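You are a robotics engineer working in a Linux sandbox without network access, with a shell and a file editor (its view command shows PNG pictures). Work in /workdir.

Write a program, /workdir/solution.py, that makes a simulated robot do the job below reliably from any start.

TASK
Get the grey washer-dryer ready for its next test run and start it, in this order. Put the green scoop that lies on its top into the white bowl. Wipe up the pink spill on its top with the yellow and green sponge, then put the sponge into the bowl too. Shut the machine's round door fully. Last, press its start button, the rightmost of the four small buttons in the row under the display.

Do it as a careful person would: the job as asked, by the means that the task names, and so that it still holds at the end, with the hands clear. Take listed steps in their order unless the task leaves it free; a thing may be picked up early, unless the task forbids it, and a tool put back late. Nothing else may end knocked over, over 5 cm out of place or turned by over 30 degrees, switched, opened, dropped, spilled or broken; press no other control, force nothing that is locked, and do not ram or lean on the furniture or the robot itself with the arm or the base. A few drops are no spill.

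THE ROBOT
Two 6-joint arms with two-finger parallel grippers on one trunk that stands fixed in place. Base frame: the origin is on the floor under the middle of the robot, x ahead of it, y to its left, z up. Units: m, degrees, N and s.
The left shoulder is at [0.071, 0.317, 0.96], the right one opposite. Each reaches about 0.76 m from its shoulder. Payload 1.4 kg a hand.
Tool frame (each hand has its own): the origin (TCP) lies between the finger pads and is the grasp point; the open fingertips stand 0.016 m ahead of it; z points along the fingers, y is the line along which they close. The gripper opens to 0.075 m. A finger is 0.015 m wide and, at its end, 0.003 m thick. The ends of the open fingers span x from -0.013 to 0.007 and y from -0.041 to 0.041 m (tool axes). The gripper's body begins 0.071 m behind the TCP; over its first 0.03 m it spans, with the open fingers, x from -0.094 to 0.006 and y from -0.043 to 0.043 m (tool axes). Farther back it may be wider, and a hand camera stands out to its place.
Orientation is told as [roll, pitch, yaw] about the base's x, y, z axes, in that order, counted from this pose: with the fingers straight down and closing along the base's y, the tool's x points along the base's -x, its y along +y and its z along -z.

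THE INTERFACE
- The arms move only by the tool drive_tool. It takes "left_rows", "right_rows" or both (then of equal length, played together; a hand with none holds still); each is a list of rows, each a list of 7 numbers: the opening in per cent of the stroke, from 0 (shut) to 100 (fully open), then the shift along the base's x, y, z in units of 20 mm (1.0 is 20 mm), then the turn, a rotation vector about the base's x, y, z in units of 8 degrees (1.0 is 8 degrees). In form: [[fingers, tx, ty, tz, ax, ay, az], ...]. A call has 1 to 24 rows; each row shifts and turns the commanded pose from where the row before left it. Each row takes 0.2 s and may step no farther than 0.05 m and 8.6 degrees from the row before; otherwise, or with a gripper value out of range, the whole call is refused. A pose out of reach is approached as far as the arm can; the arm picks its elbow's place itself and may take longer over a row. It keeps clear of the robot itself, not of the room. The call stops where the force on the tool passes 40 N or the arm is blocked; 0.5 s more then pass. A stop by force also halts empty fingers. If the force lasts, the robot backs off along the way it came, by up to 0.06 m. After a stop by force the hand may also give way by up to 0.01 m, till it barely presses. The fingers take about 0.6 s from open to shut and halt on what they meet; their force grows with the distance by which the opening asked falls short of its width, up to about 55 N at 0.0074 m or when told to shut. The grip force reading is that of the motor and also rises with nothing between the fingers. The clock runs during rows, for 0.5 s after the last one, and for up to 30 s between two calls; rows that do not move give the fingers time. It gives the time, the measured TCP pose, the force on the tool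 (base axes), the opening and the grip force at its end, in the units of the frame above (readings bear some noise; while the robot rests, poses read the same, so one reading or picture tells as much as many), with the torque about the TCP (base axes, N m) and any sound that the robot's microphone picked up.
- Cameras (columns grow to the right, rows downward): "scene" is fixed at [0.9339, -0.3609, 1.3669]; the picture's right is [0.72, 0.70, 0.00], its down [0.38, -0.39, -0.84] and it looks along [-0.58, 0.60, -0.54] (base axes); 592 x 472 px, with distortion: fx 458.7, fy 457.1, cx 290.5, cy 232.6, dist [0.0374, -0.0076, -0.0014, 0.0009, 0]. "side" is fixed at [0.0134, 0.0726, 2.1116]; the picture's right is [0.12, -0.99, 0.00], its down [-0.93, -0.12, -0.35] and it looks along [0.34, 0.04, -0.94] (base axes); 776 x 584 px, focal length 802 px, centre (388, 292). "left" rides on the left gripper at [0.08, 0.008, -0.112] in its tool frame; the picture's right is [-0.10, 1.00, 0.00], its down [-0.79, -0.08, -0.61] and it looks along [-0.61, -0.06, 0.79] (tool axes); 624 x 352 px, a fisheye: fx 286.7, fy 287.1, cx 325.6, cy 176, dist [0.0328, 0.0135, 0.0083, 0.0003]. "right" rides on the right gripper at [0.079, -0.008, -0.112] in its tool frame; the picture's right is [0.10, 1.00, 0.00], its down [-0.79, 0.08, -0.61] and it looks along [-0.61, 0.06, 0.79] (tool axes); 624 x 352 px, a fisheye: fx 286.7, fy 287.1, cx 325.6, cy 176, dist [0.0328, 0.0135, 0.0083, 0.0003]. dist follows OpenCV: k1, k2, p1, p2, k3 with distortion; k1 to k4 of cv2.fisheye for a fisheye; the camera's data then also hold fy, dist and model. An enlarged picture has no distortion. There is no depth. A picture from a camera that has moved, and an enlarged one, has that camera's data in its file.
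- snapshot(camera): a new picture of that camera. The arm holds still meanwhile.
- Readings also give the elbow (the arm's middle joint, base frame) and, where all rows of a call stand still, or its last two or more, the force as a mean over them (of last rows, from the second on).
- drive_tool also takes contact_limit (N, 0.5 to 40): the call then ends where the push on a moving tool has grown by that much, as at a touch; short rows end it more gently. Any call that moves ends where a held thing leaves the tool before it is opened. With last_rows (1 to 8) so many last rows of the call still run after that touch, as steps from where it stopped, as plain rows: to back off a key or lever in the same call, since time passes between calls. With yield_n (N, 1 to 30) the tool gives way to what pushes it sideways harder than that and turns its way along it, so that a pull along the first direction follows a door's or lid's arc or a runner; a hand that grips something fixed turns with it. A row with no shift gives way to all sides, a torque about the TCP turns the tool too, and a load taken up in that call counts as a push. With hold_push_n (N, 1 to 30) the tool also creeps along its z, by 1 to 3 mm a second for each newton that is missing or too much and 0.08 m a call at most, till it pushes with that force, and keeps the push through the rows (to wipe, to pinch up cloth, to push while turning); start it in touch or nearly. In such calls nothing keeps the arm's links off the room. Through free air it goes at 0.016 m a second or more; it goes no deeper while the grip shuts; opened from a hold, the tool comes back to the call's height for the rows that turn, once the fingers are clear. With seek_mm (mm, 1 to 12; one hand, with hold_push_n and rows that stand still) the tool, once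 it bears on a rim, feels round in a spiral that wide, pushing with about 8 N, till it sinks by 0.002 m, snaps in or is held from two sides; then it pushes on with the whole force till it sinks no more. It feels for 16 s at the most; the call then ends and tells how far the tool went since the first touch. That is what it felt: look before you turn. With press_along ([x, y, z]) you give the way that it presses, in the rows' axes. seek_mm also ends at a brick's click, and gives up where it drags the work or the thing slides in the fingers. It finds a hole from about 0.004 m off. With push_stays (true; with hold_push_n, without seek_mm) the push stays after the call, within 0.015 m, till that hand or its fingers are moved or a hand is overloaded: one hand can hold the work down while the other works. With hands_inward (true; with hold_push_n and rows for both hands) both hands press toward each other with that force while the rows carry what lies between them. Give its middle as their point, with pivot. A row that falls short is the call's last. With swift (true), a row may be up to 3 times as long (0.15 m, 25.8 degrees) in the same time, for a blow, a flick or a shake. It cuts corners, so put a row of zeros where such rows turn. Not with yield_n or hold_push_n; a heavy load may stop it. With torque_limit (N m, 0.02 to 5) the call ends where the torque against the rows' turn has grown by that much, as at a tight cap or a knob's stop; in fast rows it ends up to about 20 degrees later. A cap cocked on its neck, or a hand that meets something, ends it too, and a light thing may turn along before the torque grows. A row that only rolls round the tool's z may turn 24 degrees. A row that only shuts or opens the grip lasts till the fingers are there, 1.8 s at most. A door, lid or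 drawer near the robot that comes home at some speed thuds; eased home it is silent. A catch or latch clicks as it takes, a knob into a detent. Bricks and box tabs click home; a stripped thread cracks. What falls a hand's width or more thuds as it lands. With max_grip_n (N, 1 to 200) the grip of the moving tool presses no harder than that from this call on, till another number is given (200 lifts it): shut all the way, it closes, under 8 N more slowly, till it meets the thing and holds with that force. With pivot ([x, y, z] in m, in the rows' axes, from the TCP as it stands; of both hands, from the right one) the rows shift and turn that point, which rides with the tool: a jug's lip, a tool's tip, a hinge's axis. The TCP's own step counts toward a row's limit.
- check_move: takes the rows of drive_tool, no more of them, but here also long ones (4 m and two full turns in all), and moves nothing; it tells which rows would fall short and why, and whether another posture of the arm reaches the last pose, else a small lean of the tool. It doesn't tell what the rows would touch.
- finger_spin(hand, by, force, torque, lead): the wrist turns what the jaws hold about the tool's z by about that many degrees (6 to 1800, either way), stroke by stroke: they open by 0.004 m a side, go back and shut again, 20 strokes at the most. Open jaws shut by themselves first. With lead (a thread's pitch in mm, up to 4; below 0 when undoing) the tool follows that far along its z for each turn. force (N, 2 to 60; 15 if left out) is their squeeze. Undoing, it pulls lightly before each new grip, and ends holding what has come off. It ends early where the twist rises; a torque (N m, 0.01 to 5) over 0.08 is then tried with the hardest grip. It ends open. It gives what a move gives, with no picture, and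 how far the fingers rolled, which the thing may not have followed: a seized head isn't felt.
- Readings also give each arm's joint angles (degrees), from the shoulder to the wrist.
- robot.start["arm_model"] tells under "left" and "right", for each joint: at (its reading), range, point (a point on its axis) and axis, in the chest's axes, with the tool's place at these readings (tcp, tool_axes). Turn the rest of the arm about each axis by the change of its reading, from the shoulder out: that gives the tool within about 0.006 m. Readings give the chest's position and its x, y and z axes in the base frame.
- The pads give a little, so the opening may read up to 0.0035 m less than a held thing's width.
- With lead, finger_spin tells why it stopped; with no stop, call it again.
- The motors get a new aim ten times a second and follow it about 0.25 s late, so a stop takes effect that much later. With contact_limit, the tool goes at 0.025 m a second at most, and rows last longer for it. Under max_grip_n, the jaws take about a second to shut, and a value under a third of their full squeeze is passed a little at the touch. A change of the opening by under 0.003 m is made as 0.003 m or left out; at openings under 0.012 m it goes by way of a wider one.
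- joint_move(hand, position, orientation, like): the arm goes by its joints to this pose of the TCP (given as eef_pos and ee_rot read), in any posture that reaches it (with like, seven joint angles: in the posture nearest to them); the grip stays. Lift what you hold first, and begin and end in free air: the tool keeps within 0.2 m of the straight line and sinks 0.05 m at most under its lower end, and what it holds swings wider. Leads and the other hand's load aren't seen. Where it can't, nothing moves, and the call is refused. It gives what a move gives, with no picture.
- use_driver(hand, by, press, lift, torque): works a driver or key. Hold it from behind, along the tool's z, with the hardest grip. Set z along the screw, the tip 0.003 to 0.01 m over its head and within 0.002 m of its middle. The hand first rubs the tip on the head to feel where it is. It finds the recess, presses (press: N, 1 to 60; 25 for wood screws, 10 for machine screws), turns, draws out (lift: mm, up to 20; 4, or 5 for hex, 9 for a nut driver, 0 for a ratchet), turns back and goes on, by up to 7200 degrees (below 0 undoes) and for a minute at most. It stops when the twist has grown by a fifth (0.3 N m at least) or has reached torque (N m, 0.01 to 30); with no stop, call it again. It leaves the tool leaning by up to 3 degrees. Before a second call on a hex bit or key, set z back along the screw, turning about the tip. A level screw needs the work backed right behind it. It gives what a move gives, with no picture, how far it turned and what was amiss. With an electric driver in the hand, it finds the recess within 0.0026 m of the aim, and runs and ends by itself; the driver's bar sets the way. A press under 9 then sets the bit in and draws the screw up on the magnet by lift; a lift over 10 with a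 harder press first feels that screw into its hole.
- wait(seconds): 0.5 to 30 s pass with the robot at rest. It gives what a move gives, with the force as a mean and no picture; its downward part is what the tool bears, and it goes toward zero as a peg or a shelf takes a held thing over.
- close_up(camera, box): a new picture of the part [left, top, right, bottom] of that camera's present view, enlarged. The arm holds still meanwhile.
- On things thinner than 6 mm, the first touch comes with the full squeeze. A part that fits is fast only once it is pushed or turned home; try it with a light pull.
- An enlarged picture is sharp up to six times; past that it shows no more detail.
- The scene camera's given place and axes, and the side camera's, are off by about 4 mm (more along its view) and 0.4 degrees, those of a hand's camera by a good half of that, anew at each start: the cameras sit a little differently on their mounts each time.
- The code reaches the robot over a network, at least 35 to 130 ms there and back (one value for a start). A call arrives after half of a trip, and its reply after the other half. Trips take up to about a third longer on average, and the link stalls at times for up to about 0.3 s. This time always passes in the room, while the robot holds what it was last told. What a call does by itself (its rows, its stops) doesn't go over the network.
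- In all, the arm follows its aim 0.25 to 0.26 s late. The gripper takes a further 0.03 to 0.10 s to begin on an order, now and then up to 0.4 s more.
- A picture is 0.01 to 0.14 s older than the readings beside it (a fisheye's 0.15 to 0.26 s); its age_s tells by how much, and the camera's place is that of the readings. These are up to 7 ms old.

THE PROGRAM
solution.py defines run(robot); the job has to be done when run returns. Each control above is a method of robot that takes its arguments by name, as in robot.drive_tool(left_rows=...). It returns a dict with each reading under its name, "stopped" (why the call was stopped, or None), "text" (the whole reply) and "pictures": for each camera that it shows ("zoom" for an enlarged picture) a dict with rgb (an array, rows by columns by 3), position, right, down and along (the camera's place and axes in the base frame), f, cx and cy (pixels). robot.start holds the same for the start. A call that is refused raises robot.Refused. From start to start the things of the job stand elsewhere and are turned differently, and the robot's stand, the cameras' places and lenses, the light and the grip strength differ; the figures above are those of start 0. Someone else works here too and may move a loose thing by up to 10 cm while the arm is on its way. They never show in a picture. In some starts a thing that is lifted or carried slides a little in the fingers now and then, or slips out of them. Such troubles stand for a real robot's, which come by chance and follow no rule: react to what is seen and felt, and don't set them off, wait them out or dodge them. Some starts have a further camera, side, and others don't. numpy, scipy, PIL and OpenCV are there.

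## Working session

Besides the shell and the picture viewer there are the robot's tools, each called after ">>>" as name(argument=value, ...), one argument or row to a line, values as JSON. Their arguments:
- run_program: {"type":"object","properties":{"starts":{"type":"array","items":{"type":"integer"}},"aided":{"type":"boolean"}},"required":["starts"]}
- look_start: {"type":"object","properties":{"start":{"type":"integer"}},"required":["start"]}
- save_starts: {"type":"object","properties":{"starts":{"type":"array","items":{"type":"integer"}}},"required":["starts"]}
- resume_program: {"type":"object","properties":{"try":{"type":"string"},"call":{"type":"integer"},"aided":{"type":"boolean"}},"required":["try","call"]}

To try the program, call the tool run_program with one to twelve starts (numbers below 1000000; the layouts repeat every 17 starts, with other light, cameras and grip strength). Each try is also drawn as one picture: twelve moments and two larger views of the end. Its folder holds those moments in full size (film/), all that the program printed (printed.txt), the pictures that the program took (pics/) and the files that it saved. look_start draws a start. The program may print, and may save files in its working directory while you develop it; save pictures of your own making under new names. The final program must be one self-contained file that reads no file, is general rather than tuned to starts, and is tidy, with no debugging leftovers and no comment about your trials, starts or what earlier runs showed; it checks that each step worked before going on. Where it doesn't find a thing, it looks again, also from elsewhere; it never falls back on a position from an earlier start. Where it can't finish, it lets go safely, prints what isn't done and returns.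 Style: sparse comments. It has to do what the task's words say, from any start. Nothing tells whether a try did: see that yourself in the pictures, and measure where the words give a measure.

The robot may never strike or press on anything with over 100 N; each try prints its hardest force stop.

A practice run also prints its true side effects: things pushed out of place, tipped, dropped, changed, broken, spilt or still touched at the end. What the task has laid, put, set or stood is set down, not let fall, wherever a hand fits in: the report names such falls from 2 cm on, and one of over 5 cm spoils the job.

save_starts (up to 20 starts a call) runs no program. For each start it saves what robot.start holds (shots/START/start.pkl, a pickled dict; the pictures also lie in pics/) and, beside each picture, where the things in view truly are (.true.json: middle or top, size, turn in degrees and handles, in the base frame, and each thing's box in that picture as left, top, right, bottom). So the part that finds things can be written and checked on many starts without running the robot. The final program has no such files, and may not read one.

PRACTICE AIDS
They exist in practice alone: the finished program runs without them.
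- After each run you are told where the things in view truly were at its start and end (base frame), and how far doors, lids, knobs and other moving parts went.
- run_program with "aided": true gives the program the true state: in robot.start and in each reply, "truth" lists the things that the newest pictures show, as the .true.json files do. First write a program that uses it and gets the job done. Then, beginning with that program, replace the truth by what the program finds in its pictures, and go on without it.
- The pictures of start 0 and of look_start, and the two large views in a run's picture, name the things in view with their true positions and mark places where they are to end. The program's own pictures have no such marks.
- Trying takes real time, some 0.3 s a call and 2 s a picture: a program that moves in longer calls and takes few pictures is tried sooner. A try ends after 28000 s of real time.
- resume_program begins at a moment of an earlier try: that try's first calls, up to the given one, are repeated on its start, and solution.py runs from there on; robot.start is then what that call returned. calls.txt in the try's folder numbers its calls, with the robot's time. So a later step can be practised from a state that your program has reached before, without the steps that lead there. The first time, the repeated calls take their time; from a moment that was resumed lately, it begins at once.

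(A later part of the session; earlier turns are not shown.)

```bash
cd /workdir && ls && cat src/70_top.py && cat runs/041_start413/calls.txt | cut -c1-220 | head -150
```

```text
__pycache__
dev
fin.sh
final_v4.py
final_v5.py
final_v6.py
mk.sh
mont.py
pics
runs
shots
solution.py
src
src_v1
src_v2
src_v3
src_v4
src_v5
src_v6
start0
tr.py


class Scene:
    """The machine, the things on it and the fixed cameras that watch them."""

    def __init__(self, robot):
        self.robot = robot
        self.arms = {side: Arm(robot, side) for side in ("left", "right")}
        names = [name for name in ("scene", "side") if name in robot.start["pictures"]]
        self.fixed = {name: View(robot.start["pictures"][name]) for name in names}
        self.machine = find_machine(list(self.fixed.values())) or self.search()
        for view in self.fixed.values():
            view.T = nudged(view.T, self.machine.align(view, view.T, spread_of(0.006, 0.5), 15)[0])

    def search(self):
        """Look for the machine again, also with the cameras of the raised hands."""
        for yaws in ((15, 50), (-15, 20)):
            for arm, yaw in zip(self.arms.values(), yaws):
                headings = (arm.chain.joints(arm.reading)[0], yaw)
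                arm.move(arm.chain.tool(np.array([[heading, -5, 75, 90, 0, 0] for heading in headings])))
            for names in (self.fixed, self.arms):
                machine = find_machine([snapshot(self.robot, name) for name in names])
                if machine:
                    return machine
        raise Failed("the washer-dryer is not to be found")

    def enlarged(self, points):
        """Fresh pictures of the points from the fixed cameras, with the arms masked."""
        views = []
        for name, whole in self.fixed.items():
            pixels = whole.project(points)
            low, high = np.clip([pixels.min(0) - 5, pixels.max(0) + 5], 0, whole.size)
            if (high - low).min() < 20:
                continue
            view = View(self.robot.close_up(camera=name, box=[int(x) for x in (*low, *high)])["pictures"]["zoom"])
            view.T = whole.T
            view.hidden = hull_mask(view, [part for arm in self.arms.values() for part in arm.body_parts()], 2)
            views.append(view)
        return views

    def top_views(self):
        return self.enlarged(apply(self.machine.T, TOP_SIZE * lattice([-0.5, 0.5], [0, 1], [0, 0.17])))


class TopWork:
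    """The left arm's part: the scoop, the spill and the sponge."""

    def __init__(self, scene):
        self.scene, self.arm, self.machine = scene, scene.arms["left"], scene.machine
        self.scoop, self.sponge = make_scoop(), make_sponge()
        self.bowl, self.bowl_in_view = Bowl(Bowl.UNSEEN), False
        self.view = self.arm.locate(View(scene.robot.start["pictures"]["left"]), self.machine.align)
        self.views, self.stowed = [], []
        self.outline_in_hand = None
        self.cells = self.machine.grid(0.002)
        self.spill, self.dirt, self.rounds = None, None, 0

    def loose(self):
        return [thing for thing in (self.scoop, self.sponge) if thing not in self.stowed]

    def planner(self, width=None):
        return Planner(self.arm, self.machine, self.bowl, self.loose(), width)

    def glance(self):
        self.view = self.arm.look(self.machine.align)

    def observe(self):
        """New pictures from all cameras, and the bowl's place in them."""
        self.glance()
        self.views = self.scene.top_views() + [self.view]
        bowl = find_bowl([view for view in self.views if view.T[2, 3] > TOP_Z + Bowl.HEIGHT + 0.08], self.machine)
        self.bowl, self.bowl_in_view = bowl or self.bowl, bowl is not None
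        print('DBG bowl', self.bowl.foot.round(4), self.bowl_in_view, 'off', self.arm.offset(self.arm.reading).round(4))

    def check_bowl(self, plan):
        self.observe()
        if self.bowl.off_axis(plan.bowl.foot) > 0.012:
            raise Failed("the bowl is not where it was")

    def beside_bowl(self, view):
        view = copy.copy(view)
        view.hidden = view.hidden | self.bowl.outline(view) & (np.linalg.norm(chroma(view.rgb), axis=-1) < 0.3)
        return view

    def look_at(self, points, tried):
        """Look at the points, or with none at the whole top, from a place unlike those tried."""
        plan = self.planner()
        target = (points, 0.22) if len(points) else (self.machine.grid(0.1).reshape(-1, 3), 0.35)
        tried.append(plan.viewpoint(self.view, *target, tried))
        self.arm.move(plan.route(tried[-1]))
        self.observe()

    def spot_bowl(self):
        tried = []
        self.observe()
        while not self.bowl_in_view:
            if len(tried) == 3:
                raise Failed("the bowl is not to be found")
            self.look_at([], tried)

    def sighting(self, thing, view):
        return thing.find(self.beside_bowl(view), self.machine)

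    def spot(self, thing):
        """Find the thing with the hand's camera, guided by the fixed ones."""
        tried = []
        for attempt in range(4):
            for each in self.loose():
                match, T = max((self.sighting(each, view) for view in self.views), key=lambda fit: fit[0])
                each.T = T if match > 0.2 else None
            self.look_at([] if thing.T is None else apply(thing.T, thing.points[::5]), tried)
            match, T = self.sighting(thing, self.view)
            print('DBG spot', thing.name, round(match, 2), T is not None and T[:3].round(3).tolist())
            in_view = 0 if T is None else self.view.shows(self.view.project(apply(T, thing.points))).mean()
            if match * in_view > 0.8 - 0.1 * attempt:
                thing.T = T
                return
        raise Failed(f"the {thing.name} is not to be found")

    def track(self, thing):
        self.glance()
        view = self.beside_bowl(self.view)
        match, T = thing.fit(view, thing.outline(view, self.machine, thing.T), [thing.T], Thing.TRACKED)
        print('DBG track', thing.name, round(match, 2), twist_between(thing.T, T).round(4))
        if match < 0.65 or apart(T, thing.T, 0.012, 12) > 1:
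            raise Failed(f"the {thing.name} is not where it was")
        thing.T = T

    def reach_for(self, thing):
        """Bring the open fingers round the thing, watching it on the way; returns the grip."""
        arm = self.arm
        if arm.width < STROKE - 0.002:
            arm.grip(STROKE)
        plan = self.planner()
        goal, grip = plan.grasp(thing)
        way = inv(thing.T) @ np.array(plan.ascent(goal, 0.05))
        arm.move(plan.route(thing.T @ way[-1]))
        self.check_bowl(plan)
        for level in (3, 1, 0):
            self.track(thing)
            arm.move([thing.T @ way[level]], pace=0.008, rest=1)
            arm.settle(thing.T @ way[level])
        print('DBG at', twist_between(thing.T @ way[0], arm.T).round(4), arm.force)
        if apart(arm.T, thing.T @ way[0], 0.008, 10) > 1:
            raise Failed(f"the fingers did not get round the {thing.name}")
        return grip

    def pick(self, thing):
        arm, grip = self.arm, self.reach_for(thing)
        arm.grip(0, max_grip_n=thing.squeeze)
        axis, point, jaws = thing.T[:3, :3] @ grip.axis, apply(thing.T, grip.point), arm.T[:3, 1]
        turn = wrap(np.degrees(np.arctan2(jaws[1], jaws[0]) - np.arctan2(axis[1], axis[0])), 180)
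        centred = point + jaws * ((arm.T[:3, 3] - point) @ jaws)
        arm.in_hand = inv(arm.T) @ pose(centred, euler("z", turn)) @ pose(-point) @ thing.T
        self.glance()
        arm.held, self.outline_in_hand = thing, thing.outline(self.view, self.machine, arm.T @ arm.in_hand)
        arm.move(self.planner().ascent(arm.T, 0.04)[1:], pace=0.012)
        self.check_hold()

    def feel_hold(self):
        """Update whether and how the held thing sits in the fingers."""
        arm, thing = self.arm, self.arm.held
        arm.held = None
        self.glance()
        T = arm.T @ arm.in_hand
        outline = thing.outline(self.view, self.machine, T)
        print('DBG hold', arm.width, round(overlap(outline, self.outline_in_hand), 2))
        if overlap(outline, self.outline_in_hand) < 0.8:
            swung = arm.T @ pose(axes=euler("y", np.arange(-50, 51, 25))) @ arm.in_hand
            match, T = thing.fit(self.view, outline, swung, Thing.HELD)
            print('DBG refit', round(match, 2), twist_between(arm.T @ arm.in_hand, T).round(4))
            if match > 0.7 and thing.distance(arm.T[:3, 3], T) < 0.012:
                arm.in_hand, self.outline_in_hand = inv(arm.T) @ T, outline
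            elif arm.width < 0.004:
                thing.T = None
                return
        arm.held = thing

    def check_hold(self):
        name = self.arm.held.name
        self.feel_hold()
        if not self.arm.held:
            raise Failed(f"the {name} slipped out of the fingers")

    def recover(self):
        """After a setback: see what the hand still holds, raise it and look round."""
        if self.arm.held:
            self.arm.grip(0)
            self.feel_hold()
        self.arm.move(self.planner().ascent(self.arm.T)[1:], pace=0.015)
        self.observe()

    def in_bowl(self, thing):
        """Whether the last pictures show the thing through the bowl's opening, and hardly any of it outside."""
        inside = outside = 0
        for view in self.views:
            mask = thing.pixels(self.beside_bowl(view), self.machine)
            opening = self.bowl.outline(view, rim_only=True) & (view.T[2, 3] > TOP_Z + Bowl.HEIGHT + 0.02)
            whole = ndimage.binary_propagation(mask & opening, mask=mask)
            scale = (np.linalg.norm(self.bowl.foot - view.T[:3, 3]) / view.focal[0]) ** 2
            inside = max(inside, scale * (whole & opening).sum())
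            outside = max(outside, scale * (whole & ~opening).sum())
        print('DBG in bowl', thing.name, round(inside * 1e4, 1), round(outside * 1e4, 1))
        return inside > 3e-4 and outside < 0.3 * inside

    def look_into_bowl(self, thing):
        if not self.in_bowl(thing):
            self.look_at(self.bowl.foot + ring(0.04, 0.03, 8), [])
        return self.in_bowl(thing)

    def carry_to_bowl(self, opening):
        """Bring the held thing over the bowl; returns the plan, made from there, and its way up from the bottom."""
        arm, floor = self.arm, TOP_Z + 0.028 * len(self.stowed)
        arm.move(self.planner().ascent(arm.T)[1:], pace=0.015)
        for _ in range(2):
            self.check_hold()
            self.spot_bowl()
            plan = self.planner(opening)
            way = plan.ascent(plan.placing(floor))
            arm.move(plan.route(way[-1]))
        return plan, way

    def set_down(self):
        arm, thing = self.arm, self.arm.held
        opening = min(arm.width + thing.release, STROKE)
        plan, way = self.carry_to_bowl(opening)
        down = way[:0:-1]
        arm.move(down[:4], pace=0.012)
        self.check_hold()
        if abs(apply(arm.in_hand, thing.points) - plan.load).max() > 0.008:
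            raise Failed(f"the {thing.name} slid in the fingers")
        self.check_bowl(plan)
        arm.move(down[4:], pace=0.012)
        arm.slide(way[0])
        print('DBG placed', twist_between(way[0], arm.T).round(4), arm.force, (arm.T @ arm.in_hand)[:3, 3].round(4))
        if apart(arm.T, way[0], 0.015, 15) > 1:
            raise Failed(f"the {thing.name} did not go down into the bowl")
        arm.grip(opening)
        arm.held = thing.T = None
        arm.move(way[1:], pace=0.012)
        self.observe()

    def put_away(self, thing):
        if not self.arm.held:
            self.spot_bowl()
            for step in (self.spot, self.pick):
                if not self.in_bowl(thing):
                    step(thing)
        if self.arm.held:
            self.set_down()
        if not self.look_into_bowl(thing):
            raise Failed(f"the {thing.name} is not in the bowl")
        self.stowed.append(thing)

    def survey(self, suspect):
        """Look until the suspect cells and the edge of all that is pink have been seen; returns pink and unseen."""
        seen, pink, tried = np.zeros_like(suspect), np.zeros_like(suspect), []
        for _ in range(4):
            points = self.cells[suspect]
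            self.look_at(points[::len(points) // 50 + 1], tried)
            for view in self.views:
                shown, stained = find_spill(self.beside_bowl(view), self.machine)
                seen, pink = seen | shown, pink | stained
                print('DBG spill', (suspect & ~shown).sum(), stained.sum())
            wanted = suspect | ndimage.binary_dilation(pink, iterations=2)
            suspect = wanted & ~seen
            if wanted.any() and suspect.sum() < 8:
                break
        return pink, suspect

    def wipe(self):
        arm = self.arm
        if self.spill is None:
            guess = np.any([find_spill(self.beside_bowl(view), self.machine)[1] for view in self.views], 0)
            pink, unseen = self.survey(guess)
            if not pink.any():
                raise Failed("the spill is not to be found")
            self.spill = self.dirt = pink | unseen
        if not arm.held:
            self.spot(self.sponge)
            self.pick(self.sponge)
        self.observe()
        plan, press = self.planner(), min(0.006 + 0.003 * self.rounds, 0.018)
        for lane in plan.strokes(self.sponge.T, self.cells[self.dirt]):
            above, pressed = shifted(lane[0], 0.02 * UP), shifted(lane, -press * UP)
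            arm.move(plan.route(above))
            arm.move(pressed[:1], pace=0.006)
            print('DBG down', twist_between(lane[0], arm.T).round(4), arm.force)
            arm.move([*pressed, *pressed[::-1]], pace=0.02)
            print('DBG end', twist_between(lane[0], arm.T).round(4), arm.force, arm.width)
            arm.move([above])
        self.check_hold()
        pink, unseen = self.survey(self.spill)
        self.spill, self.dirt, self.rounds = self.spill | pink, pink | unseen, self.rounds + 1
        if pink.any() or (unseen.any() and self.rounds < 3):
            raise Failed("some of the spill is left")

    def withdraw(self):
        """Lay whatever the hand still holds back where it lay, and get out of the way."""
        arm, thing = self.arm, self.arm.held
        if thing:
            arm.move(self.planner().route(thing.T @ inv(arm.in_hand)), pace=0.012)
            arm.grip(STROKE)
            arm.held = None
        plan = self.planner()
        arm.move(plan.route(plan.ascent(arm.home)[-1]))
1 2.8 s snapshot
2 2.9 s close_up
3 3.1 s close_up
4 12.6 s drive_tool
5 14.2 s drive_tool
6 14.3 s snapshot
7 14.4 s close_up
8 14.6 s close_up
9 21.7 s drive_tool
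10 21.8 s snapshot
11 22.0 s close_up
12 22.1 s close_up
13 22.7 s snapshot
14 24.0 s drive_tool
15 25.0 s drive_tool
16 25.1 s snapshot
17 26.6 s drive_tool
18 27.6 s drive_tool
19 27.7 s snapshot
20 30.4 s drive_tool
21 31.4 s drive_tool
22 35.6 s drive_tool
23 35.8 s snapshot
24 38.6 s drive_tool
25 38.7 s snapshot
26 43.1 s drive_tool
27 43.2 s snapshot
28 43.4 s snapshot
29 43.6 s close_up
30 43.7 s close_up
31 49.3 s drive_tool
32 49.4 s snapshot
33 49.6 s snapshot
34 49.7 s close_up
35 50.1 s close_up
36 52.4 s drive_tool
37 55.5 s drive_tool
38 55.6 s snapshot
39 55.8 s snapshot
40 56.0 s close_up
41 56.2 s close_up
42 62.0 s drive_tool
43 63.7 s drive_tool
44 65.8 s drive_tool
45 71.2 s drive_tool
46 74.3 s drive_tool
47 74.3 s snapshot
48 74.5 s close_up
49 74.6 s close_up
50 78.9 s drive_tool
51 79.0 s snapshot
52 79.2 s close_up
53 79.3 s close_up
54 82.8 s drive_tool
55 82.9 s snapshot
56 83.1 s close_up
57 83.2 s close_up
58 86.2 s drive_tool
59 91.9 s drive_tool
60 93.9 s drive_tool
61 94.1 s snapshot
62 94.2 s close_up
63 94.3 s close_up
64 94.9 s snapshot
65 96.4 s drive_tool
66 97.4 s drive_tool
67 97.5 s snapshot
68 99.4 s drive_tool
69 100.5 s drive_tool
70 100.6 s snapshot
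71 102.1 s drive_tool
72 103.1 s drive_tool
73 107.1 s drive_tool
74 107.2 s snapshot
75 109.5 s drive_tool
76 109.6 s snapshot
77 109.8 s snapshot
78 110.0 s close_up
79 110.1 s close_up
80 113.6 s drive_tool
81 116.4 s drive_tool
82 121.8 s drive_tool
83 124.5 s drive_tool
84 126.1 s drive_tool
85 127.9 s drive_tool
86 130.3 s drive_tool
87 135.7 s drive_tool
88 138.3 s drive_tool
89 139.7 s drive_tool
90 139.8 s snapshot
91 145.6 s drive_tool
92 146.8 s drive_tool
93 146.9 s snapshot
94 147.0 s close_up
95 147.2 s close_up
96 148.8 s drive_tool
97 148.9 s snapshot
98 149.1 s snapshot
99 149.2 s close_up
100 149.3 s close_up
101 155.6 s drive_tool
102 157.2 s drive_tool
103 157.3 s snapshot
104 157.5 s snapshot
105 157.6 s close_up
106 157.7 s close_up
107 159.6 s drive_tool
108 162.6 s drive_tool
109 162.8 s snapshot
110 162.9 s snapshot
111 163.1 s close_up
112 163.2 s close_up
113 169.1 s drive_tool
114 170.1 s drive_tool
115 171.7 s drive_tool
116 173.7 s drive_tool
117 179.1 s drive_tool
118 182.1 s drive_tool
119 182.2 s snapshot
120 182.3 s close_up
121 182.5 s close_up
122 188.7 s drive_tool
123 190.1 s drive_tool
124 196.5 s drive_tool
125 197.8 s drive_tool
126 197.8 s close_up
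127 198.0 s close_up
128 198.1 s snapshot
129 204.3 s drive_tool
130 207.5 s drive_tool
131 212.9 s drive_tool
132 218.4 s drive_tool
133 220.4 s drive_tool
134 221.6 s drive_tool
135 222.8 s drive_tool
136 224.1 s drive_tool
137 225.3 s drive_tool
138 226.5 s drive_tool
139 227.7 s drive_tool
140 228.9 s drive_tool
141 230.1 s drive_tool
142 233.0 s drive_tool
143 237.1 s drive_tool
144 238.3 s drive_tool
145 238.4 s snapshot
146 239.9 s drive_tool
147 241.2 s drive_tool
148 242.2 s drive_tool
149 242.3 s snapshot
150 244.2 s wait
```

```bash
cd /workdir && cat src/50_arm.py src/60_plan.py src/90_run.py
```

```text
def polyline(corners, step):
    corners = np.asarray(corners, float)
    pieces = [np.linspace(a, b, int(np.linalg.norm(b - a) / step) + 1, endpoint=False)
              for a, b in zip(corners, corners[1:])]
    return np.vstack(pieces + [corners[-1:]])


def both_fingers(points, width):
    return [(np.asarray(points) + [0, width / 2, 0]) * [1, sign, 1] for sign in (1, -1)]


def hand_parts(width):
    """The fingers and the gripper's body as convex point sets in the tool frame."""
    tip = lattice([-0.007, 0.007], [0, 0.003], [0.017])
    waist = lattice([-0.032, 0.007], [0, 0.008], [-0.011])
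    root = lattice([-0.075, 0.007], [0, 0.024], [-0.048, -0.065])
    body = lattice([-0.1, 0.007], [-0.043 - width / 4, 0.043 + width / 4], [-0.06, -0.085])
    return both_fingers(np.vstack([tip, waist]), width) + both_fingers(np.vstack([waist, root]), width) + [body]


def hand_balls(width):
    """The whole hand with its camera as rows of x, y, z and radius."""
    inner = polyline([[0.007, 0, -0.03], [0.007, 0, 0.016], [-0.008, 0, 0.016], [-0.05, 0, -0.03]], 0.008)
    outer = polyline([[0.007, 0.023, -0.05], [0.007, 0.008, -0.011], [0.007, 0.003, 0.016], [-0.008, 0.003, 0.016],
                      [-0.055, 0.016, -0.035], [-0.098, 0.023, -0.052]], 0.01)
    half = max(0.043, width / 2 + 0.023) - 0.005
    rails = [polyline([[0.002, y, z], [-0.095, y, z], [-0.095, -y, z], [0.002, -y, z], [0.002, y, z]], 0.012)
             for y, z in ((half, -0.063), (0.038, -0.078), (0.038, -0.094))]
    groups = [(np.vstack(both_fingers(np.vstack([inner, outer]), width)), 0.0), (np.vstack(rails), 0.006),
              (polyline([[-0.044, 0, -0.1], [-0.044, 0, -0.19]], 0.02), 0.031),
              (polyline([[-0.01, 0, -0.122], [0.075, 0, -0.122]], 0.008), 0.007),
              (lattice([0.087], [-0.008, 0.008], [-0.122]), 0.017)]
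    return np.vstack([np.c_[points, np.full(len(points), radius)] for points, radius in groups])


def camera_mount(view, width):
    """The camera's pose in the tool frame, corrected by where it sees the fingers' outline."""
    edges = [([0.006, 0.0032, 0.0125], [0.006, 0.0072, -0.0095], [0, 1, 0], 8),
             ([0.006, 0.0092, -0.0155], [0.006, 0.0212, -0.0455], [0, 1, 0], 12),
             ([-0.010, 0, 0.0105], [-0.048, 0, -0.0295], [0, -1, 0], 12),
             ([0.005, 0.0010, 0.0165], [0.005, 0.0020, 0.0165], [0, 0, 1], 6)]
    points = np.vstack([np.linspace(a, b, n) for a, b, _, n in edges])
    along = np.vstack([[unit(np.subtract(b, a))] * n for a, b, _, n in edges])
    outward = np.vstack([[out] * n for _, _, out, n in edges])

    def dark_inside(inner, outer):
        step = np.maximum(np.log((outer + 8) / (inner + 8)).max(-1), 0)
        return step / (step + 0.25)

    mirrored = [np.vstack(both_fingers(*pair)) for pair in ((points, width), (along, 0), (outward, 0))]
    return nudged(view.T, align(view, *mirrored, dark_inside, view.T, spread_of(0.0025, 0.25), 16)[0])


class Arm:
    """One arm. Poses are where the hand truly is; aim and reading are in the motors' own terms."""

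    ROW = np.repeat([0.02, np.radians(8)], 3)

    def __init__(self, robot, side):
        start = robot.start
        self.robot, self.side = robot, side
        self.chain = Chain(start["arm_model"][side], pose(start["chest position"], np.array(start["chest axes"]).T))
        self.note(start)
        self.aim, self.opening = self.reading, self.width
        self.home, self.clicks = self.reading, 0
        self.held, self.in_hand = None, None
        view = View(start["pictures"][side])
        view.T = inv(self.reading) @ view.T
        self.mount = camera_mount(view, self.width)
        # The reading's error: an offset in each joint, and a twist in the base frame.
        self.error = np.zeros(12)
        self.spread = np.diag(np.r_[0.7, 0.7, 0.7, 2, 2, 2, [0.007] * 3, [0.015] * 3] ** 2)

    def note(self, reply):
        axes = euler("xyz", *reply[self.side + "_ee_rot"]) @ np.diag([-1.0, 1, -1])
        self.reading = pose(reply[self.side + "_eef_pos"], axes)
        self.width = reply[self.side + "_width"]
        self.force = np.array(reply[self.side + "_contact_force"])

    def error_basis(self, T):
        moved = self.chain.tool(self.chain.joints(T) + np.vstack([np.zeros(6), np.eye(6)]))
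        return np.c_[np.transpose([twist_between(moved[0], M) for M in moved[1:]]), np.eye(6)]

    def offset(self, T):
        return self.error_basis(T) @ self.error

    @property
    def T(self):
        return nudged(self.reading, self.offset(self.reading))

    def nominal(self, T):
        offset = self.offset(T.reshape(-1, 4, 4)[0])
        return pose(T[..., :3, 3] - offset[:3], Rotation.from_rotvec(-offset[3:]).as_matrix() @ T[..., :3, :3])

    def slack(self, T):
        return self.chain.slack(self.nominal(T))

    def strain(self, options):
        slack = self.slack(options)
        return (short_of(slack, 12) / 5) ** 2 + 20 * short_of(slack, 5) + 4000 * self.chain.overreach(options)

    def own_pixels(self, view):
        parts = hand_parts(self.width) + ([apply(self.in_hand, p) for p in self.held.parts] if self.held else [])
        return hull_mask(view, [apply(view.T @ inv(self.mount), part) for part in parts], 3)

    def body_parts(self):
        joints = self.chain.skeleton(self.chain.joints(self.reading))
        cube = lattice(*[[-0.04, 0.04]] * 3)
        links = [np.vstack([a + cube, b + cube]) for a, b in zip(joints, joints[1:])]
        return links + [apply(self.T, part) for part in hand_parts(self.width)]

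    def locate(self, view, match):
        """Place a hand picture by match, which aligns it with known edges, and learn the error from it."""
        view.T = self.T @ self.mount
        view.hidden = self.own_pixels(view) | (view.rgb.max(-1) < 6)
        self.spread[6:, 6:] += spread_of(0.0012, 0.25)
        H = self.error_basis(self.reading)
        expected = H @ self.spread @ H.T
        reach = int(np.clip(1000 * np.sqrt(expected.diagonal().max()), 14, 45))
        twist, information, count = match(view, self.T, expected, reach)
        if count >= 25:
            gain = self.spread @ H.T @ inv(expected)
            self.error = self.error + gain @ twist
            self.spread = self.spread - gain @ (expected - inv(inv(expected) + information)) @ gain.T
            view.T = self.T @ self.mount
        return view

    def look(self, match):
        return self.locate(snapshot(self.robot, self.side), match)

    def drive(self, aims, rest=2, **options):
        """Command a list of closely spaced poses."""
        aims = aims + (aims or [self.aim])[-1:] * rest
        fingers = float(np.clip(100 * self.opening / STROKE, 0, 100))
        for first in range(0, len(aims), 24):
            part = [self.aim, *aims[first:first + 24]]
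            rows = [[fingers, *map(float, twist_between(a, b) / self.ROW)] for a, b in zip(part, part[1:])]
            reply = self.robot.drive_tool(**{self.side + "_rows": rows}, **options)
            self.note(reply)
            self.clicks += "click" in (reply.get("heard") or "")
            fell_short = "out of reach" in reply["text"]
            self.aim = self.reading if reply["stopped"] or fell_short else part[-1]
            if reply["stopped"]:
                raise Failed(reply["stopped"])
            if fell_short and apart(self.reading, part[-1], 0.025, 10) > 1:
                raise Failed(f"the {self.side} arm fell short")

    def between(self, start, goal, pace):
        """Poses on the joints' straight way from start to goal, about pace apart."""
        a, b = self.chain.joints(start), self.chain.joints(goal)
        count = int(max(np.linalg.norm((goal - start)[:3, 3]), 0.006 * np.linalg.norm(b - a)) / pace) + 1
        return list(self.chain.tool(np.linspace(a, b, count + 1)[1:]))

    def straight(self, start, goal):
        """Where the hand passes on that way."""
        way = self.between(self.nominal(start), self.nominal(goal), 0.015)
        return np.array([start] + [nudged(T, self.offset(T)) for T in way])

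    def move(self, poses, pace=0.025, **options):
        aims = [self.aim]
        for T in map(self.nominal, poses):
            if self.chain.slack(T) < -3 or self.chain.overreach(T) > 0.004:
                raise Failed(f"the {self.side} arm cannot reach far enough")
            aims += self.between(aims[-1], T, pace)
        self.drive(aims[1:], **options)

    def slide(self, T, rest=2):
        """Move the command by what the hand lacks of T, which cancels the lag of the soft joints."""
        lack = twist_between(self.T, T)
        count = int(3 * np.linalg.norm(lack / self.ROW)) + 1
        self.drive([nudged(self.aim, lack * (i + 1) / count) for i in range(count)], rest)

    def settle(self, T, within=0.002):
        for _ in range(7):
            lack = twist_between(self.T, T)
            if np.linalg.norm(lack[:3]) < within:
                break
            self.slide(nudged(self.T, 0.85 * lack), rest=1)

    def tap(self, direction, depth):
        """Press lightly and come off at once, so that a key acts only once; returns whether it clicked."""
        way = [shifted(self.aim, reach * direction) for reach in (*np.linspace(0, depth, 6)[1:], depth, -0.01)]
        clicks = self.clicks
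        self.drive(way + [shifted(way[-1], 0.012 * UP - 0.01 * direction)], rest=0)
        return self.clicks > clicks

    def grip(self, opening, **options):
        self.opening = opening
        self.drive([], rest=6, **options)


def short_of(value, wanted):
    return np.maximum(wanted - value, 0)


def refine(cost, T, metres, degrees, rounds=6):
    """A cheaper pose near T by random search; returns it with its cost."""
    random, scale = np.random.default_rng(1), np.r_[np.broadcast_to(metres, 3), [np.radians(degrees)] * 3]
    for _ in range(rounds):
        twists = random.normal(size=(120, 6)) * scale * np.linspace(0, 1.3, 120)[:, None]
        options = pose(T[:3, 3] + twists[:, :3], Rotation.from_rotvec(twists[:, 3:]).as_matrix() @ T[:3, :3])
        costs = cost(options)
        T, scale = options[costs.argmin()], scale * 0.8
        if costs.min() < 1e-6:
            break
    return T, costs.min()


class Planner:
    """Poses and ways for one arm over the machine's top, clear of the bowl and the loose things."""

    LEAN = 32  # leaning more, the hand's camera meets the rim when the fingers are in the bowl

    def __init__(self, arm, machine, bowl, things, width=None):
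        self.arm, self.machine, self.bowl = arm, machine, bowl
        self.things = [thing for thing in things if thing.T is not None and thing is not arm.held]
        self.hand = hand_balls(arm.width if width is None else width)
        self.load = apply(arm.in_hand, arm.held.points) if arm.held else np.zeros((0, 3))
        self.balls = np.vstack([self.hand, np.pad(self.load, ((0, 0), (0, 1)))])
        # The soft arm sags, and a load may slide or swing down in the fingers.
        self.cruise = TOP_Z + Bowl.HEIGHT + (0.065 if arm.held else 0.03)

    def room(self, options, balls=None, top=True):
        balls = self.balls if balls is None else balls
        points = apply(options, balls[:, :3])
        gaps = [solid.distance(points) for solid in [self.bowl, *self.things]] + [points[..., 2] - TOP_Z] * top
        return (np.min(gaps, 0) - balls[:, 3]).min(-1)

    def lowest(self, options):
        return (apply(options, self.balls[:, :3])[..., 2] - self.balls[:, 3]).min(-1)

    def ascent(self, T, height=None):
        """Poses that raise the hand from T by height, or else until all of it is over the bowl's rim."""
        way, room = [T], min(self.room(T), 0.012)
        while len(way) <= height / 0.012 if height else self.lowest(way[-1]) < self.cruise:
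            if len(way) > 25:
                raise Failed("the hand has no way up")
            wish, room = shifted(way[-1], 0.012 * UP), min(room + 0.002, 0.016)
            room = min(room, max(self.room(wish), 0.003)) if height else room

            def cost(options):
                return (apart(options, wish, 0.005, 5) + (short_of(options[:, 2, 3], wish[2, 3]) / 0.002) ** 2
                        + self.arm.strain(options) + (short_of(self.room(options), room) / 0.002) ** 2)

            way.append(refine(cost, wish, 0.004, 3, 5)[0])
        return way

    def crossing(self, start, goal, depth=3):
        """Poses that lead from start to goal, bent upward where the straight way would be too low."""
        way = self.arm.straight(start, goal)
        floor = min(self.cruise, self.lowest(start), self.lowest(goal))
        if depth == 0 or self.lowest(way).min() > floor - 0.004:
            return [goal]
        middle = way[len(way) // 2]

        def cost(options):
            low = short_of(self.lowest(options), floor + 0.01)
            return apart(options, middle, 0.03, 15) + self.arm.strain(options) + (low / 0.002) ** 2

        via = refine(cost, middle, 0.02, 6)[0]
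        return self.crossing(start, via, depth - 1) + self.crossing(via, goal, depth - 1)

    def route(self, goal):
        way = self.arm.straight(self.arm.T, goal)
        low = self.lowest(way)
        room = min(self.room(shifted(way, -sag * UP), top=False).min() for sag in (0, 0.02))
        if len(way) < 14 and room > 0.012 and low.min() > max(low[[0, -1]].min() - 0.008, TOP_Z + 0.008):
            return [goal]
        up, down = self.ascent(self.arm.T), self.ascent(goal)
        return up[1:] + self.crossing(up[-1], down[-1]) + down[-2::-1]

    def viewpoint(self, view, points, distance, avoid=()):
        """A high pose from which the hand's camera has a free view of the points, unlike the poses to avoid."""
        free = ndimage.distance_transform_edt(np.pad(~self.arm.own_pixels(view)[1:-1, 25:-25], ((1, 1), (25, 25))))
        middle, random, count = points.mean(0), np.random.default_rng(2), 2500
        now = self.arm.chain.joints(self.arm.reading)

        def cost(options):
            cameras = options @ self.arm.mount
            pixels, eye = view.project(points, cameras), cameras[:, :3, 3]
            span = np.linalg.norm(eye - middle, axis=1)
            sight = middle + np.linspace(0.15, 1, 30)[:, None] * (eye - middle)[:, None]
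            joints, hand = self.arm.chain.joints(options), options[:, :3, 3]
            astray = short_of(self.machine.inset(hand), 0.12) + short_of(self.bowl.off_axis(hand), 0.14)
            framing = (((short_of(view.at(pixels, free), 30) / 8) ** 2).mean(1) + ((span - distance) / 0.08) ** 2
                       + (((pixels.mean(1) - view.centre) / 200) ** 2).sum(1)
                       + (2.5 - 2.5 * (eye - middle)[:, 2] / span) ** 2
                       + (short_of(self.bowl.distance(sight).min(1), 0.025) / 0.008) ** 2)
            posture = self.arm.strain(options) + (((joints - now) / 90) ** 2).sum(1) + (joints[:, 4] / 40) ** 2
            risk = ((short_of(self.lowest(options), self.cruise + 0.004) / 0.002) ** 2
                    + bool(self.arm.held) * (astray / 0.02) ** 2)
            return framing + posture + risk + sum(6 * np.exp(-apart(options, T, 0.08, 40)) for T in avoid)

        heading = np.degrees(np.arctan2(*(middle - self.arm.chain.base)[1::-1]))
        yaws, leans = heading + random.uniform(-100, 100, count), random.uniform(-20, 50, count)
        axes = tool_axes(yaws, leans, random.normal(0, 12, count))
        options = pose(middle + random.uniform([-0.25, -0.2, 0.1], [0.15, 0.2, 0.26], (count, 3)), axes)
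        options = options[np.argsort(self.arm.strain(options), kind="stable")[:600]]
        return refine(cost, options[cost(options).argmin()], 0.03, 10, 8)[0]

    def grasp(self, thing):
        """The best reachable grasp of the thing, and the grip that it uses."""
        found = []
        for grip in thing.grips:
            axis, point = thing.T[:3, :3] @ grip.axis, apply(thing.T, grip.point)
            if abs(axis[2]) > 0.5:
                continue
            square = np.degrees(np.arctan2(-axis[0], axis[1]))
            flip, off, leans, roll = (a.ravel() for a in np.meshgrid(
                [0, 180], grip.leeway * np.linspace(-2, 2, 13), np.arange(-9, 55, 3), np.arange(-20, 21, 5)))
            options = pose(point, tool_axes(square + flip + off, leans, roll)) @ pose([0.004, 0, -0.002])
            tips = apply(options, self.hand[self.hand[:, 2] > 0.01, :3])[..., 2].min(1)
            raised = short_of(tips, TOP_Z + 0.009)
            options[:, 2, 3] += raised
            cost = (grip.cost + (off / grip.leeway) ** 2 + ((leans - self.LEAN) / 20) ** 2 + (roll / 10) ** 2
                    + (short_of(grip.play, raised) / 0.006) ** 2 + self.arm.strain(options)
                    + (self.arm.chain.joints(options)[:, 5] / 150) ** 2)
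            few = np.argsort(cost)[:250]
            body_room, room = self.room(options[few], self.hand[self.hand[:, 3] > 0]), self.room(options[few])
            cost = cost[few] + (short_of(body_room, 0.018) / 0.004) ** 2 + (short_of(room, 0.004) / 0.002) ** 2
            found.append((cost.min(), options[few[cost.argmin()]], grip))
        cost, T, grip = min(found, key=lambda entry: entry[0], default=(np.inf, None, None))
        if cost > 60:
            raise Failed(f"there is no way to grasp the {thing.name}")
        return T, grip

    def placing(self, floor):
        """The pose that presses the held thing lightly into the bowl, whose contents come up to floor."""
        bowl, arm = self.bowl, self.arm

        def gap(options):
            load = apply(options, self.load)
            return np.minimum(bowl.drop(load), load[..., 2] - floor).min(1) + 0.007

        def rested(options):
            return shifted(options, -gap(options)[:, None] * UP)

        def cost(options):
            load, lack = apply(options, self.load), gap(options)
            return ((load[..., 2].mean(1) - floor) / 0.003 + (bowl.off_axis(load).max(1) / 0.03) ** 2
                    + (short_of(lack, 0) / 0.001) ** 2 + (short_of(self.room(options, self.hand), 0.012) / 0.003) ** 2
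                    + arm.strain(options) + (arm.chain.joints(options)[:, 5] / 100) ** 2)

        grid = lattice(np.arange(-180, 180, 15), np.arange(-10, 55, 6), np.arange(-20, 21, 10))
        options = pose(bowl.foot, tool_axes(*grid.T)) @ pose(-(self.load.min(0) + self.load.max(0)) / 2)
        options = rested(options)
        options = options[np.argsort(self.arm.strain(options), kind="stable")[:500]]
        fits = [refine(cost, options[i], 0.008, 5, 10) for i in np.argsort(cost(options))[:3]]
        T, price = min(fits, key=lambda fit: fit[1])
        if price > 80:
            raise Failed("the hand cannot reach into the bowl")
        return T

    def lanes(self, axes, forward, dirt, clearance):
        """Straight runs of tool poses that slide the held sponge over the dirt, and the share that they miss."""
        body, sideways, middle = self.arm.held.points @ axes.T, np.cross(UP, forward), dirt.mean(0)
        depth, breadth = (body @ forward).max(), 0.6 * (body @ sideways).max()
        ahead, aside = (dirt - middle) @ forward, (dirt - middle) @ sideways
        count = int(np.ptp(aside) / (2 * breadth)) + 1
        run = np.arange(ahead.min() - depth - 0.009, ahead.max() + depth + 0.012, 0.008)
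        lanes, rubbed = [], np.zeros(len(dirt))
        for lane in aside.min() + (np.arange(count) + 0.5) * np.ptp(aside) / count:
            places = middle + lane * sideways + run[:, None] * forward - body[:, 2].min() * UP
            options = pose(places, axes) @ inv(self.arm.in_hand)
            room = self.room(options, top=False)
            reachable = (self.arm.slack(options) > 8) & (self.arm.slack(shifted(options, 0.04 * UP)) > 6)
            labels, stretches = ndimage.label(reachable & (room > clearance) & (self.machine.inset(places) > 0.02))
            good = labels == 1 + np.bincount(labels, minlength=2)[1:].argmax()
            if stretches and good.sum() > 2 and room[good][[0, -1]].max() > 0.004:
                lanes.append(options[good][::1 if room[good][0] > room[good][-1] else -1])
                rubbed += (abs(aside - lane) < breadth + 0.006) * (abs(ahead - run[good, None]) < depth - 0.006).sum(0)
        return lanes, (short_of(rubbed, 1) + short_of(rubbed, 5) / 5).mean() / 2

    def strokes(self, resting, dirt):
        """The best lanes for the sponge, lying as at resting; they touch the bowl only if it overhangs the dirt."""
        now, plans = self.arm.chain.joints(self.arm.reading), []
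        self.bowl = Bowl(self.bowl.foot, solid=True)
        for clearance, turn in itertools.product((0.013, 0.004, -0.008), range(0, 360, 15)):
            axes = euler("z", turn) @ resting[:3, :3]
            for forward in axes.T[abs(axes[2]) < 0.5]:
                lanes, missed = self.lanes(axes, unit(forward * [1, 1, 0]), dirt, clearance)
                if lanes:
                    strain = (((self.arm.chain.joints(np.vstack(lanes)) - now) / 250) ** 2).sum(1).max()
                    plans.append((20 * missed + 0.3 * len(lanes) + strain - 150 * clearance, lanes))
        if not plans:
            raise Failed("the sponge cannot reach the spill")
        return min(plans, key=lambda plan: plan[0])[1]


def persist(work, step, times):
    for left in reversed(range(times)):
        try:
            if left < times - 1:
                work.recover()
            return step()
        except Exception as setback:
            if not left:
                raise
            print(f"Trying again: {setback}")
            print('DBG trace', not isinstance(setback, Failed) and __import__('traceback').format_exc())


def run(robot):
    to_do = ["scoop into the bowl", "wipe up the spill", "sponge into the bowl", "shut the door", "press start"]
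    work = None
    try:
        scene = Scene(robot)
        top, front = TopWork(scene), FrontWork(scene)
        steps = [(top, lambda: top.put_away(top.scoop), 7),
                 (top, top.wipe, 9),
                 (top, lambda: top.put_away(top.sponge), 6),
                 (front, front.shut_door, 3),
                 (front, front.press_start, 4)]
        for worker, step, times in steps:
            if work not in (None, worker):
                persist(work, work.withdraw, 3)
            work = worker
            persist(work, step, times)
            to_do.pop(0)
    except Exception as reason:
        print(f"Not done: {', '.join(to_do)} ({reason}).")
    try:
        if work:
            persist(work, work.withdraw, 3)
    except Exception as reason:
        print(f"The hand is not clear ({reason}).")
```

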